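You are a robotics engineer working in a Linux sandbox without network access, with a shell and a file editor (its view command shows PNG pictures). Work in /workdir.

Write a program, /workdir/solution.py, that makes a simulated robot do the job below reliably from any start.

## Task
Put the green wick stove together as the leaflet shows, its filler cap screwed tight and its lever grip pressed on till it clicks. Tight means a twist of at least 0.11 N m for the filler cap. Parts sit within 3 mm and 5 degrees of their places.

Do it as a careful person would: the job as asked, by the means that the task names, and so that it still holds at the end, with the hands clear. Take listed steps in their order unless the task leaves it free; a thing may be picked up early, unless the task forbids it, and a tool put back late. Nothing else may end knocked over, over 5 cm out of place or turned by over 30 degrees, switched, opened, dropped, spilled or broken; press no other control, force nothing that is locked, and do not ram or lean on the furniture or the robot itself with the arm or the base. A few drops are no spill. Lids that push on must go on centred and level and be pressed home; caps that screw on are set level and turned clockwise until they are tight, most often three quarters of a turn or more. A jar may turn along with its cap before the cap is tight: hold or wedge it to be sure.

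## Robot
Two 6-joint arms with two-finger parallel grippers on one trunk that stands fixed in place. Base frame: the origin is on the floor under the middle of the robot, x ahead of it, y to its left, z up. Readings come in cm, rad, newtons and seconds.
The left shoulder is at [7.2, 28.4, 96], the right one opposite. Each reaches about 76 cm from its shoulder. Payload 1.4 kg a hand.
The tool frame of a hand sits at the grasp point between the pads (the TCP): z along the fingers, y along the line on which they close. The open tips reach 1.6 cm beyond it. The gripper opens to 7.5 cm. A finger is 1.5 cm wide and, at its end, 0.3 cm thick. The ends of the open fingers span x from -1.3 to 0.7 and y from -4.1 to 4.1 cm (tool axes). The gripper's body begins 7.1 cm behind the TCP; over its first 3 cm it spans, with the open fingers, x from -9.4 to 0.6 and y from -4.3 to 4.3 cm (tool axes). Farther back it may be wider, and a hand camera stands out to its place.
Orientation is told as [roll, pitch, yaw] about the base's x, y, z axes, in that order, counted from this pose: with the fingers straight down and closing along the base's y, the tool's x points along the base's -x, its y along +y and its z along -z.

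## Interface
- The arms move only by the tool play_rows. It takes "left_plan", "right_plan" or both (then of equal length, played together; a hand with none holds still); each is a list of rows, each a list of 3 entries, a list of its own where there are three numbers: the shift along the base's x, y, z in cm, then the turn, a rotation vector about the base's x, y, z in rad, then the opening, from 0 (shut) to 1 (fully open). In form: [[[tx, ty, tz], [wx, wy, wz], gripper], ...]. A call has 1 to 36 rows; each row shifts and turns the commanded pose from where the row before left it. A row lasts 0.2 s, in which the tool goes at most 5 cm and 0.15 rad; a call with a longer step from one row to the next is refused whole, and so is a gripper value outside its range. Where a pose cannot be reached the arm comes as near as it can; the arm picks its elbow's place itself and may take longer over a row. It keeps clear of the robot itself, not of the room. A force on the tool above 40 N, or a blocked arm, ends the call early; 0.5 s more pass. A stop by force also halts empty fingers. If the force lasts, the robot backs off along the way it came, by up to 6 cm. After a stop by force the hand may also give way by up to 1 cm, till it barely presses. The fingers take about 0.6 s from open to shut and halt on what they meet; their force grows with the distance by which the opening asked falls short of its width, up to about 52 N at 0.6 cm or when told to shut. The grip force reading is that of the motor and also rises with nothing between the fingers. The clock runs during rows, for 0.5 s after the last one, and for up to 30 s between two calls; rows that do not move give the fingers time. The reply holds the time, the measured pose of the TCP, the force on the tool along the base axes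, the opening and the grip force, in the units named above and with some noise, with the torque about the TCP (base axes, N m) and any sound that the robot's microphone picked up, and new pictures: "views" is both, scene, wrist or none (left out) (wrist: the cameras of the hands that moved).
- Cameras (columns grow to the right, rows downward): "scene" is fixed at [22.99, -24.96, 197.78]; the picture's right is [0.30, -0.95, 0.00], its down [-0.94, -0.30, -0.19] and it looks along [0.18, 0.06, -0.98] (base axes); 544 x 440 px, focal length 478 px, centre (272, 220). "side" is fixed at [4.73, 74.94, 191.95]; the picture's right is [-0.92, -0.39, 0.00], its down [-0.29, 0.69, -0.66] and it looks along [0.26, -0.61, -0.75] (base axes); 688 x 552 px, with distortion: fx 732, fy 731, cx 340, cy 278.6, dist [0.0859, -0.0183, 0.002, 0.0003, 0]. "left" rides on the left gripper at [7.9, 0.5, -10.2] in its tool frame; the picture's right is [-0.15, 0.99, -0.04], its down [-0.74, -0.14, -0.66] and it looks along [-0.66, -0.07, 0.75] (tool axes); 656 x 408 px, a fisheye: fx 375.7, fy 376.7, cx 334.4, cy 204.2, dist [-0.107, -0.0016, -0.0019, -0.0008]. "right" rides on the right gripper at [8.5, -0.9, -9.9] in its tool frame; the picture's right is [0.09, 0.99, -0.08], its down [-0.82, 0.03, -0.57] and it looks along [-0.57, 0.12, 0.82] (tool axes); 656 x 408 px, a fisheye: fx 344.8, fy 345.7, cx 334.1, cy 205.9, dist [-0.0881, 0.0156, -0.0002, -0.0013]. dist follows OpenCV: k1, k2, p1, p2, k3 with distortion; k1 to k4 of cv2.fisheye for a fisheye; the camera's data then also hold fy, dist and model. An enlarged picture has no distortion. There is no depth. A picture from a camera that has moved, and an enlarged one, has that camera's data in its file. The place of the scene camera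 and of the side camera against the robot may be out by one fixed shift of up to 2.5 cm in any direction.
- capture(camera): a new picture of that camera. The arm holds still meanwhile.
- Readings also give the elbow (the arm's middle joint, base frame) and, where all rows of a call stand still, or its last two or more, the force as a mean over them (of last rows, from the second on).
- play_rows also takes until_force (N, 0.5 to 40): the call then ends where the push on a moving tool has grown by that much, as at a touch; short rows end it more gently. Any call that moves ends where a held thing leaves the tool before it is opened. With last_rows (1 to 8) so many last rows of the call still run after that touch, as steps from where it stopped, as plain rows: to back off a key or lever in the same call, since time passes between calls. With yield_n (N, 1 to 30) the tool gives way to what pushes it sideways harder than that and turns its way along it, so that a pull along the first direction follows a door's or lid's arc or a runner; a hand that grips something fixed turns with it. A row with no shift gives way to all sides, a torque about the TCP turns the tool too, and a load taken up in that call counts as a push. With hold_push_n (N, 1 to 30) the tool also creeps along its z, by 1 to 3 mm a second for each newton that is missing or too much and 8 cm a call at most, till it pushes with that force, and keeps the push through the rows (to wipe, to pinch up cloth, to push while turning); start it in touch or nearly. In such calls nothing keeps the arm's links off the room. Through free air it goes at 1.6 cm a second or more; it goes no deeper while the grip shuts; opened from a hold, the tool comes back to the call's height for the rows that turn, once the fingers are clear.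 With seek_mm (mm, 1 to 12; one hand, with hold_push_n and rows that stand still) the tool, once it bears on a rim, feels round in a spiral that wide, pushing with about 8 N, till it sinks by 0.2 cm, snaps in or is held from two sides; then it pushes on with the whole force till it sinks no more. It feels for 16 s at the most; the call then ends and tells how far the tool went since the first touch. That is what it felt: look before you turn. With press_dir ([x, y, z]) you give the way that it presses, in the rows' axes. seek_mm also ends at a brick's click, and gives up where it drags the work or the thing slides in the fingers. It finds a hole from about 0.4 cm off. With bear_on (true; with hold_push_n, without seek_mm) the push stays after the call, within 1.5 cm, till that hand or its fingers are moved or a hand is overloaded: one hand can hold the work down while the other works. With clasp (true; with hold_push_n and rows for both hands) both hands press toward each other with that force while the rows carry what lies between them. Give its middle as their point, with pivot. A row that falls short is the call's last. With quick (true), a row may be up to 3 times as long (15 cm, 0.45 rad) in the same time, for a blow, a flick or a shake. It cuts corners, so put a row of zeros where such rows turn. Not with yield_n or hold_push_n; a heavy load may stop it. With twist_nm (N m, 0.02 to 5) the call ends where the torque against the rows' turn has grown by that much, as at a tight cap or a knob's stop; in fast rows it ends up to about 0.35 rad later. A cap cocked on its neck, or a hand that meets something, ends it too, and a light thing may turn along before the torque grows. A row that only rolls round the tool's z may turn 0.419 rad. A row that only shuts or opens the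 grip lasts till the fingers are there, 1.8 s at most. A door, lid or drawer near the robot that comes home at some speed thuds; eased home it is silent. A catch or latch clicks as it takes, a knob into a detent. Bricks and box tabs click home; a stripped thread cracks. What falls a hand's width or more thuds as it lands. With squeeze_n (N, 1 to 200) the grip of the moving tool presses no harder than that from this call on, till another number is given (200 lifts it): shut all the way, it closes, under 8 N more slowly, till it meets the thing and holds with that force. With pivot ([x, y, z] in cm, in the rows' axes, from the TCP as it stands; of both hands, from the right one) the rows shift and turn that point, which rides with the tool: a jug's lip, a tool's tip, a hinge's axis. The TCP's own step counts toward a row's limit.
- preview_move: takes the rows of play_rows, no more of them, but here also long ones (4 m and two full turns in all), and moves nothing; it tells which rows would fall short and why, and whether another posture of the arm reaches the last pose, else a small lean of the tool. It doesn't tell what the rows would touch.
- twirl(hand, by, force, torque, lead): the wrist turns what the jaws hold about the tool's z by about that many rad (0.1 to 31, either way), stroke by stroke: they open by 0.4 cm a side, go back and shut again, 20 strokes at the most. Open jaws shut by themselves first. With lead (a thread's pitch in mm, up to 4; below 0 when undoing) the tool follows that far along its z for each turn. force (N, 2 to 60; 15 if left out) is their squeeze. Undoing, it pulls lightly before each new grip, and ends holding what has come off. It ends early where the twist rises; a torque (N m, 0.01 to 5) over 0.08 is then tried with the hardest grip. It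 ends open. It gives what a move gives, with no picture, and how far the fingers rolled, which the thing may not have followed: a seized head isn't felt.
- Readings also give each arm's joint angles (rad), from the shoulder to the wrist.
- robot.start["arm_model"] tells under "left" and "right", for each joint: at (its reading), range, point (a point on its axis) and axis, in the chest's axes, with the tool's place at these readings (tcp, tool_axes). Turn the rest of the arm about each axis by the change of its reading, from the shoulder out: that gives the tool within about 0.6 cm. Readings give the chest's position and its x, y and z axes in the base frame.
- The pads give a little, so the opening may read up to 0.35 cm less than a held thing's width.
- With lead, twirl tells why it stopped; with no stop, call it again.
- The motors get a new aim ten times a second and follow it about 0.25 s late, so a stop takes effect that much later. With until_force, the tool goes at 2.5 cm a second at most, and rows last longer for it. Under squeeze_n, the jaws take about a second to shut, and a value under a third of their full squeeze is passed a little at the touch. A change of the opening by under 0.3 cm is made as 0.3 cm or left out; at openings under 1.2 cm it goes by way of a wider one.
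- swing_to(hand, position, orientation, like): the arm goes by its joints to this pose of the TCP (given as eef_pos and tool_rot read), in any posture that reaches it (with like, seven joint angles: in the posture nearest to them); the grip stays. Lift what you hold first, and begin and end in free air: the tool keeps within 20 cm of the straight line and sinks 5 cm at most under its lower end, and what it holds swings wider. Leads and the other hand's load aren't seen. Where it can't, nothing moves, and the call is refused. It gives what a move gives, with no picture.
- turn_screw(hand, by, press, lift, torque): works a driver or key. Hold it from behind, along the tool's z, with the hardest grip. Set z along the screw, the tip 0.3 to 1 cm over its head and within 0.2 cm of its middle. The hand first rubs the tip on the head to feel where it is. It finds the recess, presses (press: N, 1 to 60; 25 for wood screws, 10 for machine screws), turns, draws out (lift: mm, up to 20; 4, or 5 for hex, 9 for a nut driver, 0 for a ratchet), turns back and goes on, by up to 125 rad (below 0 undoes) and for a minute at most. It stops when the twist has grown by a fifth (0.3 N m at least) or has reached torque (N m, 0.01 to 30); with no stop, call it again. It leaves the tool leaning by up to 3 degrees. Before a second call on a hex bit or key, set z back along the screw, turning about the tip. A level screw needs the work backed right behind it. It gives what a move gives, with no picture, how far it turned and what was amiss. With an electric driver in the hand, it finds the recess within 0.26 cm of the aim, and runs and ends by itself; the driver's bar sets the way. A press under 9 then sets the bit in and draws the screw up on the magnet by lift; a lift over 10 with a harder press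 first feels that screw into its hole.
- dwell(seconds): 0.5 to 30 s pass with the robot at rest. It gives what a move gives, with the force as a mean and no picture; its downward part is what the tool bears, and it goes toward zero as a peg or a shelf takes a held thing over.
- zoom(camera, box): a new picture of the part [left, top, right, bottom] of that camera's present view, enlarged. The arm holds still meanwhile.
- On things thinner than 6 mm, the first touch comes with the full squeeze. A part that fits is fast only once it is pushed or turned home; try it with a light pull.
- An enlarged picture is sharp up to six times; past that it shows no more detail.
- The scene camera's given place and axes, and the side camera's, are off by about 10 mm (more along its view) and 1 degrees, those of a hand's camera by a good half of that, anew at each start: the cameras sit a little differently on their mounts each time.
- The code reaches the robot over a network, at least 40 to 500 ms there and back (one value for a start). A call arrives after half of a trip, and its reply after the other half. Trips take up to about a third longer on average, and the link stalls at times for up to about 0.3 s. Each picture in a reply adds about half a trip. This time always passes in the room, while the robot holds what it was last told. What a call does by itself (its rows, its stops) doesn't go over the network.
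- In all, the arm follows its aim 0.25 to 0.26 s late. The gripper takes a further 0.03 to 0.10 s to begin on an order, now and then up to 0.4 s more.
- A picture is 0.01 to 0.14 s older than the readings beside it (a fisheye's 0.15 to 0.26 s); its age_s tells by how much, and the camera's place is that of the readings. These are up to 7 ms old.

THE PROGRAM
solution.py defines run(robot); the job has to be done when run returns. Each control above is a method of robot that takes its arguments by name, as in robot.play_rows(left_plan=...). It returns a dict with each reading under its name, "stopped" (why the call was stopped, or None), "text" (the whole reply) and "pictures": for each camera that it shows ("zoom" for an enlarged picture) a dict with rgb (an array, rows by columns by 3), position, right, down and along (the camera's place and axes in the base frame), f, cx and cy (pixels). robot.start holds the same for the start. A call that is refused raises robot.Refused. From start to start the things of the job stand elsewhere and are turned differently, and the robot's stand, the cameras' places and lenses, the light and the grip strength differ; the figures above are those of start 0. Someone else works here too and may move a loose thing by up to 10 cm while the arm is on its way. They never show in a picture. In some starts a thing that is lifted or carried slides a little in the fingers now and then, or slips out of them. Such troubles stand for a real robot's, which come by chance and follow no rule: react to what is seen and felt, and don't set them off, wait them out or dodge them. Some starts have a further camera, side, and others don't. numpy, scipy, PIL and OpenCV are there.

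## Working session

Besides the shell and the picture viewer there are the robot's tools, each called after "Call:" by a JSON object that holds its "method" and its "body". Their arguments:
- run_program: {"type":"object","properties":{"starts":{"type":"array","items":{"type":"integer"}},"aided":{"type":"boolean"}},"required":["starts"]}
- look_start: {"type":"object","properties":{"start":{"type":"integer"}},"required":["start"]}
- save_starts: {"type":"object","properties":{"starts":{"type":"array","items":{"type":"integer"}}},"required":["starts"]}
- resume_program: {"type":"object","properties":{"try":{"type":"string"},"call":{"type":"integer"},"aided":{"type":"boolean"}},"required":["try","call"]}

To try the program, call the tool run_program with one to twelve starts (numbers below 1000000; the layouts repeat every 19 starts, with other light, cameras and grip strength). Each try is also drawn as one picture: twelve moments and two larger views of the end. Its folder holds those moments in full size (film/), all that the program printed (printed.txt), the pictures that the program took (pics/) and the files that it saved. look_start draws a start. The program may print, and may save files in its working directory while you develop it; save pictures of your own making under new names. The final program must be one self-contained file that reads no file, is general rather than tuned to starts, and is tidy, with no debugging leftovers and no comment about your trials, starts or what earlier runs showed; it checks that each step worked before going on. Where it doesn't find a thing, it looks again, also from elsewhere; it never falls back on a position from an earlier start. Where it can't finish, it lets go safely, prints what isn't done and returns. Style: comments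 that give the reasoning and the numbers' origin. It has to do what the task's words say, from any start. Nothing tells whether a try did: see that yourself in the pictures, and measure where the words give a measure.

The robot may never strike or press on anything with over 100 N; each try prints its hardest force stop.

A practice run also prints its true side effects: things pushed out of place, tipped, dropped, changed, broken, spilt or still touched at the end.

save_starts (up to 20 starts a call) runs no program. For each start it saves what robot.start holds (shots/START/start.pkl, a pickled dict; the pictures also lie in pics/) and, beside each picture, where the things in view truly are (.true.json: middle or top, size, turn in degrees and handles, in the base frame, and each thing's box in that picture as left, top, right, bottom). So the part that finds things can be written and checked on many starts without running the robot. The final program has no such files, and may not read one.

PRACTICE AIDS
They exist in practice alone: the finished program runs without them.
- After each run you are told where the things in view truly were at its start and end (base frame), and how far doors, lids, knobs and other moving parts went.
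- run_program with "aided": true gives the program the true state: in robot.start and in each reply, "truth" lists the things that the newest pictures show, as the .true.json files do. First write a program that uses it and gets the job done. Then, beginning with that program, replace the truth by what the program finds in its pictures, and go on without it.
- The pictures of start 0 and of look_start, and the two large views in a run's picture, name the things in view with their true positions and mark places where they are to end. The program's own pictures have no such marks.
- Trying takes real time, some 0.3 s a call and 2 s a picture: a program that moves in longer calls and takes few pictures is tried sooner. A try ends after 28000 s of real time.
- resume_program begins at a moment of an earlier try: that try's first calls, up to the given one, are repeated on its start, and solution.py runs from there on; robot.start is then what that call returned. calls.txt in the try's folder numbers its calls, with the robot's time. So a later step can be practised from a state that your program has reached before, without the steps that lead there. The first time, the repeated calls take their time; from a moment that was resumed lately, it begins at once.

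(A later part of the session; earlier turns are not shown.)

View /tmp/m.png

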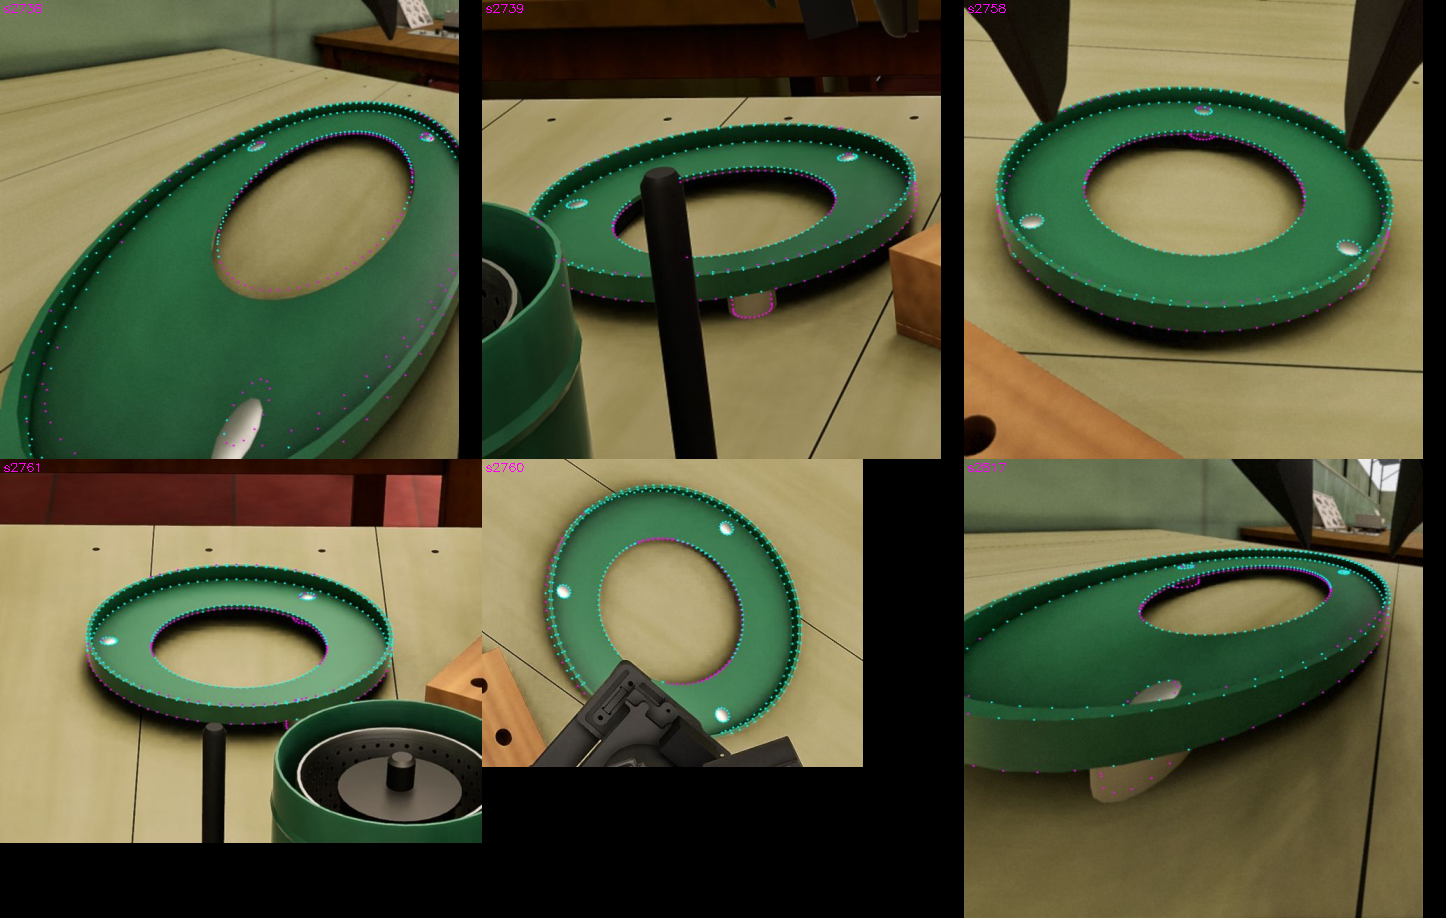

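```bash
cd /workdir; ls; ls src; wc -l src/*.py
```

```text
dev
exp
old
pics
runs
shots
solution.py
src
start0
tmp
tools
HEAD.txt
__pycache__
a_geom.py
b_shape.py
c_belief.py
d_view.py
e_kin.py
f_parts.py
g_arm.py
h_world.py
i_hunt.py
j_route.py
k_survey.py
l_plan.py
m_handle.py
n_job.py
   101 src/a_geom.py
   242 src/b_shape.py
    79 src/c_belief.py
   191 src/d_view.py
    89 src/e_kin.py
   105 src/f_parts.py
   188 src/g_arm.py
   246 src/h_world.py
   163 src/i_hunt.py
   172 src/j_route.py
   253 src/k_survey.py
   307 src/l_plan.py
   464 src/m_handle.py
   131 src/n_job.py
  2731 total
```

```bash
cd /workdir; cat src/h_world.py
```

```text
from g_arm import *

# ---------------------------------------------------------------------------
# The room as the cameras have shown it
# ---------------------------------------------------------------------------

# The robot's own shelf and mast, measured in the scene camera's pictures.
TRUNK = Thing("trunk", Shape(box((-6.5, 16.8), (-44, 44), (79, 89), BLACK, edges=False),
                             box((-6.5, 1), (-3.5, 3.5), (89, 170), BLACK, edges=False)), np.eye(4))
NO_SLACK = np.zeros((6, 6))
NUDGED = spread([0.5, 0.5, 0.01], [0.001, 0.001, 0.05])  # what a touch may do to a standing thing


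def support(fit, part):
    """The cap mirrors the dark hand, and so only 78 % of its edges can be expected to show."""
    return min(fit.support / 0.78, 1) if part.name == "cap" else fit.support


def extent(*things):
    return np.concatenate([thing.at(thing.shape.extent) for thing in things])


class Part(Thing):
    """A thing whose pose is a frame of the belief."""

    def __init__(self, world, name, parent, T, doubt):
        self.world, self.name, self.shape = world, name, SHAPES[name]
        self.frame = Frame(world.belief, parent, inv(parent.T) @ T, doubt)
        self.known = False  # whether it has ever been found
        self.examined = []  # poses at which the present search has had a close look for it
        self.like_post = 0.0  # for a rod: by how much a post suits its picture better than a wick
        self.searches = 0  # that were in vain
        self.home = None  # for a rack or the tank: where it stood before a hand first moved it
        self.seat = None  # its place on the tank, once it is well in it

    @property
    def T(self):
        return self.frame.T

    @property
    def scale(self):
        return 1.0 if self.name == "leaflet" else self.world.scale


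class World:
    def __init__(self, robot):
        self.robot, self.belief, self.random = robot, Belief(), np.random.default_rng(0)
        self.parts, self.missing, self.tank, self.sounds = [], [], None, []
        self.mishaps = 0  # since the last part went into its place
        self.top = None  # the edges of the area in which there surely is table
        # Only where the search begins: a table of the usual height, parts of about their size.
        self.table = Frame(self.belief, None, pose([0, 0, 74]), spread([0, 0, 1.2], 0))
        self.size = self.belief.take(spread([0.04, 0, 0], 0)).start
        self.arms = [Arm(self, "left"), Arm(self, "right")]
        self.cameras = {arm.side: arm.camera for arm in self.arms}
        for name in sorted({"scene", "side"} & set(robot.start["pictures"])):
            given = camera_pose(robot.start["pictures"][name])
            self.cameras[name] = Frame(self.belief, None, given, spread(1.8, 0.018))

    @property
    def scale(self):
        return 0.96 + self.belief.x[self.size]

    @property
    def fixed(self):
        return list(self.cameras)[2:]

    @property
    def level(self):
        return self.table.T[2, 3]

    def call(self, control, **arguments):
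        try:
            reply = getattr(self.robot, control)(**arguments)
        except self.robot.Refused as refusal:
            raise Trouble(str(refusal)) from refusal
        self.sounds += [line for line in reply["text"].splitlines() if "heard" in line]
        for arm in self.arms if control != "zoom" else ():
            arm.read(reply)
        return reply

    def other(self, arm):
        return self.arms[arm is self.arms[0]]

    def named(self, *names):
        return [part for part in self.parts if part.name in names]

    def on(self, frame):
        return [part for part in self.parts if part.frame.parent is frame]

    def owner(self, frame):
        return next((part for part in self.parts if part.frame is frame), None)

    def mislay(self, part):
        part.frame.put(self.table, part.T, NO_SLACK)
        self.parts.remove(part)
        self.missing.append(part)

    def lose(self, part):
        """Note that a part isn't where it was believed to be, and break off the step."""
        self.mislay(part)
        raise Trouble(f"the {part.name} isn't where it was")

    def add(self, name, parent, T, doubt):
        self.parts.append(Part(self, name, parent, T, doubt))
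        return self.parts[-1]

    def things(self, *without):
        return [TRUNK] + [part.placed(part.T) for part in self.parts if part not in without]

    def scenery(self, *without):
        """All that can hide something from a camera."""
        things = self.things(*without)
        for arm in self.arms:
            things.append(Balls(*arm.balls(arm.q, hand_balls(0)[:4])))
            things.append(Thing("hand", hand_shape(round(arm.gap, 1)), arm.T))
            if arm.held and arm.held.radius > 4:  # between the pads it lies in deep shadow
                things.append(Balls(apply(arm.T, [(0, 0, 0.4)]), np.array([1.7])))
        return things

    def zoom(self, name, window):
        picture = self.call("zoom", camera=name, box=[float(edge) for edge in window])
        return View(name, picture["pictures"]["zoom"], self.cameras[name].T)

    def close_up(self, name, points, margin=0.02):
        """An enlarged view of these points with `margin` rad to spare; None if out of sight."""
        lens = self.robot.start["pictures"][name]
        size = np.array(lens["rgb"].shape[1::-1])
        local = apply(inv(self.cameras[name].T), points)
        off_axis = np.minimum(np.arctan2(norm(local[:, :2]), local[:, 2]), 1.3)
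        if lens.get("model") == "fisheye":
            off_axis *= 1 + lens["dist"][0] * off_axis ** 2
        else:
            off_axis = np.tan(off_axis)
        pixels = lens["f"] * off_axis[:, None] * unit(local[:, :2]) + [lens["cx"], lens["cy"]]
        low, high = np.maximum(pixels.min(0), 0), np.minimum(pixels.max(0), size)
        if np.any(high < low + 2):
            return None
        # No finer than the sixfold that is sharp, nor than the shapes are true (14 cm a picture).
        half = max(np.max(high - low) / 2 + margin * lens["f"], size.min() / 12,
                   7 * lens["f"] / np.median(norm(local)))
        middle = (low + high) / 2
        return self.zoom(name, [*np.maximum(middle - half, 0), *np.minimum(middle + half, size)])

    def sensitivity(self, camera, part):
        """How the step of a part as a camera sees it depends on the belief."""
        J = part.frame.twists() - camera.twists()
        H = np.concatenate([J[:3] + np.cross(J[3:].T, part.T[:3, 3]).T, J[3:], 0 * J[:3]])
        H[6, self.size] = part.name != "leaflet"
        return H

    def doubt(self, view, part, slack=NO_SLACK):
        """The covariance of that step, if the part may have moved by `slack` on its parent."""
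        H = self.sensitivity(self.cameras[view.name], part)
        own = H[:, part.frame.slot]
        swelling = 0.02 + 0.4 / view.detail(part.middle)
        return (H @ self.belief.P @ H.T + own @ slack @ own.T
                + np.diag(np.square([0.012] * 3 + [0.0007] * 3 + [0.001] + [swelling] * 2)))

    def absorb(self, view, part, fit):
        """The iterated Kalman update from one fit."""
        belief, camera = self.belief, self.cameras[view.name]
        x, T, scale = belief.x.copy(), part.T, part.scale
        for _ in range(3):
            back = view.T @ inv(camera.T)
            axes = np.eye(STEP)
            axes[:3, :3] = axes[3:6, 3:6] = back[:3, :3]
            H, doubt = axes @ self.sensitivity(camera, part), axes @ self.doubt(view, part) @ axes.T
            base = np.r_[between(T, back @ part.T), part.scale - scale, 0, 0] - H @ (belief.x - x)
            gain = belief.P @ H.T @ np.linalg.inv(fit.information @ doubt + np.eye(STEP))
            belief.x = x + gain @ (fit.pull - fit.information @ base)
        belief.P -= gain @ (fit.information @ H @ belief.P)
        belief.P = (belief.P + belief.P.T) / 2
        view.T = camera.T

    def match(self, view, part, slack):
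        """The best fit of a part near where it is believed; None if it can't be seen there."""
        view.T = self.cameras[view.name].T
        thing, others = part.placed(part.T), self.scenery(part)
        outline, doubt = Outline(view, thing, others, most=150), self.doubt(view, part, slack)
        if len(outline) < 15 or outline.share < 0.12:
            return None
        fit = Fit(view, thing, others, doubt, np.zeros(STEP), (6, 4, 3, 2, 2))
        for step in rough_steps(view, thing, others, doubt) if fit.support < 0.85 else ():
            found = Fit(view, thing, others, doubt, step, (9, 6, 4, 3, 2, 2))
            if found.support > fit.support + 0.04 and found.count > fit.count / 2:
                fit = found
            if fit.support > 0.8:
                break
        fit.support = support(fit, part)
        slides = part.name in RODS and part.frame.parent in self.arms
        return lengthwise(view, thing, others, doubt, fit) if slides else fit

    def sight(self, view, part, slack=NO_SLACK, need=0.55):
        """Learn from a view of a part, which may have moved by `slack`. True if the picture
        bears it out, False if it doesn't, None if the part is hidden from this camera."""
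        fit = view and self.match(view, part, slack)
        if fit is None:
            return None
        if fit.support < need:
            return False
        if fit.surprise(self.doubt(view, part, slack)) + 4 < fit.surprise(self.doubt(view, part)):
            if fit.support < 0.65 or (fit.outline.share < 0.25 and fit.count < 150):
                return None  # too poor a glimpse to prove a move
            part.frame.loosen(slack)
        self.absorb(view, part, fit)
        return True

    def locate(self, views, part, slack):
        """Whether the views bear a part out; None if none shows its place. One view alone may be
        fooled. So if they disagree or show a move, each gets its turn to lead, once the part is
        kept to its place, and the outcome counts that suits them all best."""
        belief, outcomes = self.belief, []
        x, P, guess = belief.x, belief.P, part.frame.guess
        for lead, leeway in [*((lead, slack) for lead in range(len(views))), (0, NO_SLACK)]:
            belief.x, belief.P, part.frame.guess, votes = x.copy(), P.copy(), guess, []
            for view in views[lead:] + views[:lead]:
                verdict = self.sight(view, part, leeway / 9 ** sum(votes))
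                votes += [] if verdict is None else [verdict]
            if not outcomes and all(votes) and part.frame.guess is guess:
                return bool(votes) or None
            margins = np.array([self.margin(view, part) for view in views])
            outcomes.append((margins, belief.x, belief.P, part.frame.guess))
        margins, belief.x, belief.P, part.frame.guess = max(outcomes, key=lambda it: it[0].sum())
        return bool(np.maximum(margins, -0.2).sum() >= 0)  # a clear view outweighs a blind one

    def margin(self, view, part, full=0.12):
        """The share of a part's edges that a view shows just where they are believed to be, less
        the share that may come about by chance. It counts in full if so much of it is in sight."""
        view.T = self.cameras[view.name].T
        fit = Fit(view, part.placed(part.T), self.scenery(part), self.doubt(view, part),
                  np.zeros(STEP), (3, 2))
        if fit.count < 15 or fit.outline.share < 0.12:
            return 0.0
        return (support(fit, part) - 0.6) * min(fit.outline.share / full, 1) ** 2

    def close_ups(self, points, cameras=None):
        """Views of these points, from the nearest camera first."""
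        names = sorted(cameras or self.cameras,
                       key=lambda name: norm(self.cameras[name].T[:3, 3] - points.mean(0)))
        return list(filter(None, (self.close_up(name, points) for name in names)))

    def look(self, slacks, points=None, cameras=None):
        """Locate parts, each of which may have moved by its slack."""
        views = self.close_ups(extent(*slacks) if points is None else points, cameras)
        return [self.locate(views, part, slack) for part, slack in slacks.items()]
```

```bash
cd /workdir; cat src/g_arm.py src/c_belief.py src/e_kin.py
```

```text
from f_parts import *

# ---------------------------------------------------------------------------
# An arm: where it truly is, and how to get it somewhere
# ---------------------------------------------------------------------------

FULL_GAP = 7.5
# Sections through a finger, from pictures of it: z, x from and to, y from and to its inner face.
FINGER = np.array([(-5.8, -8.85, 0.56, 0.4, 2.7), (-3.8, -4.39, 0.55, 0.24, 1.9),
                   (-1.16, -1.94, 0.53, 0.08, 0.79), (1.55, -0.57, 0.55, 0.0, 0.3)])


class Trouble(Exception):
    """A step didn't work out."""


@functools.lru_cache(64)
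def hand_shape(gap):
    pieces = [block([(x, side * (gap / 2 + y), section[0]) for section in pair
                     for x in section[1:3] for y in section[3:]], BLACK)
              for side in (-1, 1) for pair in zip(FINGER, FINGER[1:])]
    half = max(4.5, gap / 2 + 2.9)
    return Shape(*pieces, box((-9.4, 0.6), (-half, half), (-9.2, -5.8), BLACK, edges=False))


@functools.lru_cache(64)
def hand_balls(gap):
    """The hand as rows of x, y, z and radius: motor, camera and its stalk, body, fingers."""
    balls = [(-4.4, 0, z, 3.2) for z in (-11, -14, -17)] + [(9.6, 0, -12, 2.2)]
    balls += [(8.4, 0, -10.5, 1.6)] + [(x, 0, -12.2, 1.2) for x in (0, 2, 4, 6)]
    across = max(3.2, gap / 2 + 1.6) * np.linspace(-1, 1, 4)
    balls += [(x, y, -7.7, 1.6) for x in np.linspace(-8, -0.8, 4) for y in across]
    for z in (1.42, 0.9, 0.3, -0.4, -1.16, -2, -2.9, -3.8, -4.8, -5.8):
        x0, x1, y0, y1 = (np.interp(z, FINGER[:, 0], column) for column in FINGER.T[1:])
        r = (y1 - y0) / 2
        balls += [(x, side * (gap / 2 + y0 + r), z, r)
                  for x in np.linspace(x0 + r, x1 - r, 3 if z > -4 else 4) for side in (-1, 1)]
    return np.array(balls)


def camera_pose(picture):
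    axes = np.transpose([picture["right"], picture["down"], picture["along"]])
    return pose(picture["position"], rot(rotvec(axes)))


class Arm:
    """The readings come from the motors. The true tool pose T follows from them with the arm's
    foot, its joints' zeros and a little play in each joint, all unknowns of the belief."""

    PLAY = np.diag(np.square([0.0012, 0.001, 0.0012, 0.0022, 0.0022, 0.002]))  # scatter of fixes
    LASH = 0.0015  # rad by which the turntable trails its motor, which no weight takes up
    STIFFNESS = np.array([80, 80, 80, 10, 10, 10])  # N m per rad: force read against joint lag

    def __init__(self, world, side):
        start, belief = world.robot.start, world.belief
        self.world, self.side, self.belief = world, side, belief
        self.outward = 1 if side == "left" else -1
        self.linkage = Linkage(start, side)
        self.foot = Frame(belief, None, self.linkage.foot, spread(0.75, 0.012))
        # The robot halts a hand that comes this near to its own shoulder.
        self.shoulder = Balls(self.linkage.foot[None, :3, 3], np.array([5.5]))
        self.zeros, self.play = belief.take(spread(0.03, 0.03)), belief.take(self.PLAY)
        self.held, self.width = None, 0.0  # the part in the jaws, and how wide it is there
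        self.lash, self.q = 0.0, None
        self.read(start)
        mount = inv(self.as_read(self.q)) @ camera_pose(start["pictures"][side])
        self.camera = Frame(belief, self, mount, spread(0.5, 0.009))
        self.opening = FULL_GAP
        # The soft joints trail their command: in free air by `droop`, and by more under a force.
        self.command, self.droop = self.as_read(self.q), np.zeros(6)

    def read(self, reply):
        axes = Rotation.from_euler("xyz", reply[self.side + "_tool_rot"]).as_matrix()
        tool = pose(reply[self.side + "_eef_pos"], axes @ FINGERS_DOWN)
        q = self.linkage.inverse(inv(self.linkage.foot) @ tool)
        if self.q is not None:
            self.lash = np.clip(self.lash - (q[0] - self.q[0]), -self.LASH, self.LASH)
            self.belief.fade(self.play, np.exp(-0.003 - norm(q - self.q) / 0.8), self.PLAY)
        self.q, self.links = q, q + self.linkage.sag(q) + [self.lash, 0, 0, 0, 0, 0]
        self.gap = reply[self.side + "_finger_gap"]
        self.force = np.array(reply[self.side + "_ft_force"], float)
        self.moment = np.array(reply[self.side + "_moment"], float)

    def as_read(self, q):
        return self.linkage.foot @ self.linkage.forward(q)

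    @property
    def angles(self):
        return self.links + self.belief.x[self.zeros] + self.belief.x[self.play]

    @property
    def T(self):
        return self.foot.T @ self.linkage.forward(self.angles)

    def twists(self):
        J, foot = self.foot.twists(), self.foot.T
        _, points, axes = self.linkage.chain(self.angles)
        J[:, self.play] = J[:, self.zeros] = turning(axes @ foot[:3, :3].T, apply(foot, points))
        return J

    def joints(self, T):
        """The readings at which the tool truly is at T."""
        q = self.linkage.inverse(inv(self.foot.T) @ T) - (self.angles - self.links)
        return q - self.linkage.sag(q) - [self.lash, 0, 0, 0, 0, 0]

    def leeway(self, T):
        straight = self.linkage.inverse(inv(self.foot.T) @ T)[..., 2] - self.linkage.limits[2, 0]
        return np.minimum(self.linkage.leeway(self.joints(T)), straight)

    def balls(self, q, on_tool):
        """Centres and radii for the links and for balls that ride on the tool, at readings q."""
        tool, points, _ = self.linkage.chain(q + self.angles - self.q)
        mix = np.maximum(0, 1 - np.abs(np.r_[np.linspace(1.4, 3, 9), 3.5][:, None] - np.arange(6)))
        centres = np.concatenate([mix @ points, apply(tool, on_tool[:, :3])], -2)
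        return apply(self.foot.T, centres), np.r_[np.full(len(mix), 4.8), on_tool[:, 3]]

    @property
    def lead(self):
        return self.linkage.inverse(inv(self.linkage.foot) @ self.command) - self.q

    @property
    def strain(self):
        """The cm by which the tool would move if nothing held it back."""
        return between(self.as_read(self.q), self.as_read(self.q + self.lead - self.droop))[:3]

    def play_rows(self, commands, rest=1, **options):
        """Command these poses, one in each row, and add some still rows."""
        commands = [self.command, *commands]
        commands = np.array(commands + commands[-1:] * rest)
        for first in range(0, len(commands) - 1, 36):
            batch = commands[first:first + 37]
            rows = [[step[:3], step[3:], float(self.opening / FULL_GAP)]
                    for step in between(batch[:-1], batch[1:]).tolist()]
            reply = self.world.call("play_rows", **{self.side + "_plan": rows}, **options)
            self.command = batch[-1]
            if reply["stopped"] or "out of reach" in reply["text"]:
                self.command, self.droop = self.as_read(self.q), np.zeros(6)
                raise Trouble(reply["stopped"] or f"the {self.side} arm fell short")

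    def follow(self, path, pace, **options):
        """Go through the readings in `path` at `pace` cm a row, easing in and out."""
        path = np.concatenate([[self.q], np.reshape(path, (-1, 6))]) + self.lead
        fine = np.concatenate([np.linspace(a, b, 20) for a, b in zip(path, path[1:])])
        steps = between(self.as_read(fine[:-1]), self.as_read(fine[1:]))
        # 36 cm to the radian keeps a turn within its limit as long as a shift is.
        way = np.r_[0, np.cumsum(np.maximum(norm(steps[:, :3]), 36 * norm(steps[:, 3:])))]
        ease = [0.3, 0.6] if way[-1] > 2 * pace else []
        rows = np.cumsum(ease + [1] * int(way[-1] / pace + 1 - 2 * sum(ease)) + ease[::-1])
        stops = np.transpose([np.interp(rows / rows[-1] * way[-1], way, joint) for joint in fine.T])
        self.play_rows(self.as_read(stops), **options)

    def slide(self, T, pace=1.5, **options):
        """Go in a straight line."""
        line = nudge(self.T, np.linspace(0, between(self.T, T), 6)[1:])
        self.follow(self.joints(line), pace, **options)

    def lift(self, T, pace=1.5):
        """Go straight up to T. A load makes the arm sag, which a second go makes up for."""
        self.slide(T, pace)
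        if T[2, 3] - self.T[2, 3] > 0.3:
            self.slide(T, pace)

    def bear(self, T, force, point, **options):
        """Go to T and press with a force at that point of the tool. Each joint is commanded just
        as far beyond as its spring needs, so that the soft wrist doesn't fold under the load."""
        lead = self.droop + self.linkage.torques(self.q, force, point) / self.STIFFNESS
        self.follow(self.joints(T) + lead - self.lead, 3.0, **options)

    def relax(self):
        """Take the strain out of the joints."""
        self.follow(self.q + self.droop - self.lead, 2.0)

    def settle(self, T, within, point=(0, 0, 0), tries=8):
        """Friction leaves the soft joints a little off their aim: correct until that point of
        the tool is within so many cm of where T puts it. Returns how far off it is."""
        for turn in range(tries + 1):
            miss = norm((apply(self.T, point) - apply(T, point)) * [1, 1, 0.5])
            miss = max(miss, 6 * norm(between(self.T, T)[3:]))
            if miss < within * (1 + 0.15 * turn) or turn == tries:
                return miss
            if turn and norm(self.strain) > 2.2:
                self.relax()
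                raise Trouble(f"something is in the {self.side} hand's way")
            self.follow(self.joints(T), 2.0)

    def set_gap(self, gap):
        self.opening = gap
        self.play_rows([], rest=2)
from b_shape import *

# ---------------------------------------------------------------------------
# What is known, and how well: one Kalman filter over all poses and calibrations
# ---------------------------------------------------------------------------


class Belief:
    """A Gaussian over unknowns that come in slots of six numbers."""

    SLOTS = 42  # 24 things, 2 fixed cameras, 4 for each arm, the table, the scale and spares

    def __init__(self):
        self.x = np.zeros(6 * self.SLOTS)
        self.P = np.zeros((len(self.x), len(self.x)))
        self.used = 0

    def take(self, doubt):
        slot = slice(self.used, self.used + 6)
        self.used += 6
        self.P[slot, slot] = doubt
        return slot

    def fade(self, slot, keep, doubt):
        """Keep that share of what is known of a slot, and fill up with fresh doubt."""
        self.x[slot] *= keep
        self.P[slot] *= keep
        self.P[:, slot] *= keep
        self.P[slot, slot] += (1 - keep ** 2) * doubt


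def spread(cm, rad, centre=(0, 0, 0)):
    """The covariance of a pose that may be shifted by `cm` and turned by `rad` (one number, or
    one for each axis) about a centre that is given from its origin."""
    lever = np.eye(6)
    lever[:3, 3:] = np.cross(centre, np.eye(3)).T
    root = lever * np.r_[np.broadcast_to(cm, 3), np.broadcast_to(rad, 3)]
    return root @ root.T


def turning(axes, centre):
    """Twists (motion of the world's origin, rotation) of turns about axes through a centre."""
    return np.concatenate([np.cross(centre, axes), axes], -1).T


class Frame:
    """A pose on a parent frame: a first guess, nudged by one slot of the belief."""

    def __init__(self, belief, parent, guess, doubt):
        self.belief, self.parent, self.guess = belief, parent, guess
        self.slot = belief.take(doubt)

    @property
    def local(self):
        return nudge(self.guess, self.belief.x[self.slot])

    @property
    def T(self):
        return self.local if self.parent is None else self.parent.T @ self.local

    def twists(self):
        """How the pose moves with each number of the belief."""
        if self.parent is None:
            J, outer = np.zeros((6, len(self.belief.x))), np.eye(4)
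        else:
            J, outer = self.parent.twists(), self.parent.T
        J[:3, self.slot][:, :3] = outer[:3, :3]
        J[:, self.slot][:, 3:] = turning(outer[:3, :3].T, (outer @ self.local)[:3, 3])
        return J

    def put(self, parent, T, doubt):
        """Start afresh from the pose T in the room, as a child of another frame."""
        self.parent, self.guess = parent, inv(parent.T) @ T
        self.belief.fade(self.slot, 0, doubt)

    def loosen(self, doubt):
        self.guess = self.local
        self.belief.x[self.slot] = 0
        self.belief.P[self.slot, self.slot] += doubt
from d_view import *

# ---------------------------------------------------------------------------
# The arm's geometry
# ---------------------------------------------------------------------------

FINGERS_DOWN = np.diag([-1.0, 1.0, -1.0])


def hand_axes(yaw, tilt):
    """Jaws closing level; the fingers are raised by `tilt` from straight down toward `yaw`."""
    return about(2, yaw) @ about(1, -np.asarray(tilt)) @ FINGERS_DOWN


class Linkage:
    """Joints: turntable, shoulder, elbow, wrist pitch, wrist yaw, roll. Both arms are counted
    like the right one (the left one's readings are mirrored), with a straight wrist yaw at 0."""

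    def __init__(self, start, side):
        model = start["arm_model"][side]
        used = [0, 1, 3, 4, 5, 6]  # the model's third joint is a dummy
        at, limits, point, axis = (np.array(model[key], float)[used]
                                   for key in ("at", "range", "point", "axis"))
        wrist = point[4] + axis[4] * (axis[4] @ (point[5] - point[4]))
        chest = pose(start["chest position"], np.transpose(start["chest axes"]))
        self.foot = chest @ pose([*point[0, :2], point[1, 2]])
        self.shoulder = norm((point[1] - point[0])[:2])
        upper, fore = point[2] - point[1], point[3] - point[2]
        self.lengths = np.array([norm(upper), norm(fore), norm(wrist - point[3])])
        self.crook = at[2] - np.arccos(unit(upper) @ unit(fore))
        self.tool = np.array(model["tool_axes"]) @ (model["tcp"] - wrist)
        self.limits = limits - np.array([0, 0, 0, 0, np.pi / 2, 0])[:, None]
        self.limits[2, 0] = self.crook + 0.2  # a nearly straight arm can't correct its reach

    def chain(self, q):
        """The tool's pose, and a point on and the direction of each joint's axis."""
        table = about(2, q[..., 0])
        out, across = table[..., 0], table[..., 1]
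        leans = np.cumsum(q[..., 1:4], -1) - [0, self.crook, 0]
        points = [0 * out, self.shoulder * out]
        for i, length in enumerate(self.lengths):
            lean = leans[..., i, None]
            points.append(points[-1] + length * (np.sin(lean) * out + np.cos(lean) * UP))
        wrist = table @ about(1, leans[..., 2])
        R = wrist @ about(0, q[..., 4]) @ about(2, q[..., 5])
        axes = [table[..., 2], across, across, across, wrist[..., 0], R[..., 2]]
        return (pose(points[-1] + R @ self.tool, R), np.stack(points + points[-1:], -2),
                np.stack(axes, -2))

    def forward(self, q):
        return self.chain(q)[0]

    def inverse(self, T):
        """The elbow-up joint angles for tool poses; a straight elbow where they are too far."""
        R = T[..., :3, :3]
        wrist = T[..., :3, 3] - R @ self.tool
        q0 = np.arctan2(wrist[..., 1], wrist[..., 0])
        R = about(2, -q0) @ R
        lean = np.arctan2(R[..., 0, 2], R[..., 2, 2]) % (2 * np.pi)
        upper, fore, last = self.lengths
        out = norm(wrist[..., :2]) - self.shoulder - last * np.sin(lean)
        high = wrist[..., 2] - last * np.cos(lean)
        cosine = (out ** 2 + high ** 2 - upper ** 2 - fore ** 2) / (2 * upper * fore)
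        bend = np.arccos(np.clip(cosine, -1, 1))
        q1 = np.arctan2(out, high) - np.arctan2(fore * np.sin(bend), upper + fore * np.cos(bend))
        q2 = bend + self.crook
        return np.stack([q0, q1, q2, lean - q1 - q2, -np.arcsin(np.clip(R[..., 1, 2], -1, 1)),
                         np.arctan2(R[..., 1, 0], R[..., 1, 1])], -1)

    def leeway(self, q):
        """Radians left to the nearest joint limit."""
        return np.minimum(q - self.limits[:, 0], self.limits[:, 1] - q).min(-1)

    def torques(self, q, force, point):
        """What the joints give (N m) to exert a force at a point of the tool."""
        T, points, axes = self.chain(q)
        return np.sum(axes * np.cross(apply(T, [point]) - points, force), -1) / 100

    def sag(self, q):
        """How far the links hang below their motors. The masses (kg) are rough; the give per
        N m and the slack were fitted to hand-camera fixes on the tank."""
        T, points, axes = self.chain(q)
        ends = np.concatenate([points[..., 1:, :], apply(T, [[-4.4, 0, -4.6]])], -2)
        mass = np.array([0, 1.5, 1.0, 0.47, 0.4, 0.6])[:, None]
        beyond = np.triu(np.ones((6, 6)))
        lever = beyond @ (mass * (points + ends) / 2) - beyond @ mass * points
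        torque = np.sum(axes * np.cross(lever, -0.0981 * UP), -1)
        return DEG * (torque * [0, 0.04, 0, 0.4, 0.2, 0]
                      + np.tanh(torque / 0.05) * [0, 0, 0, 0.06, 0.11, 0])
```

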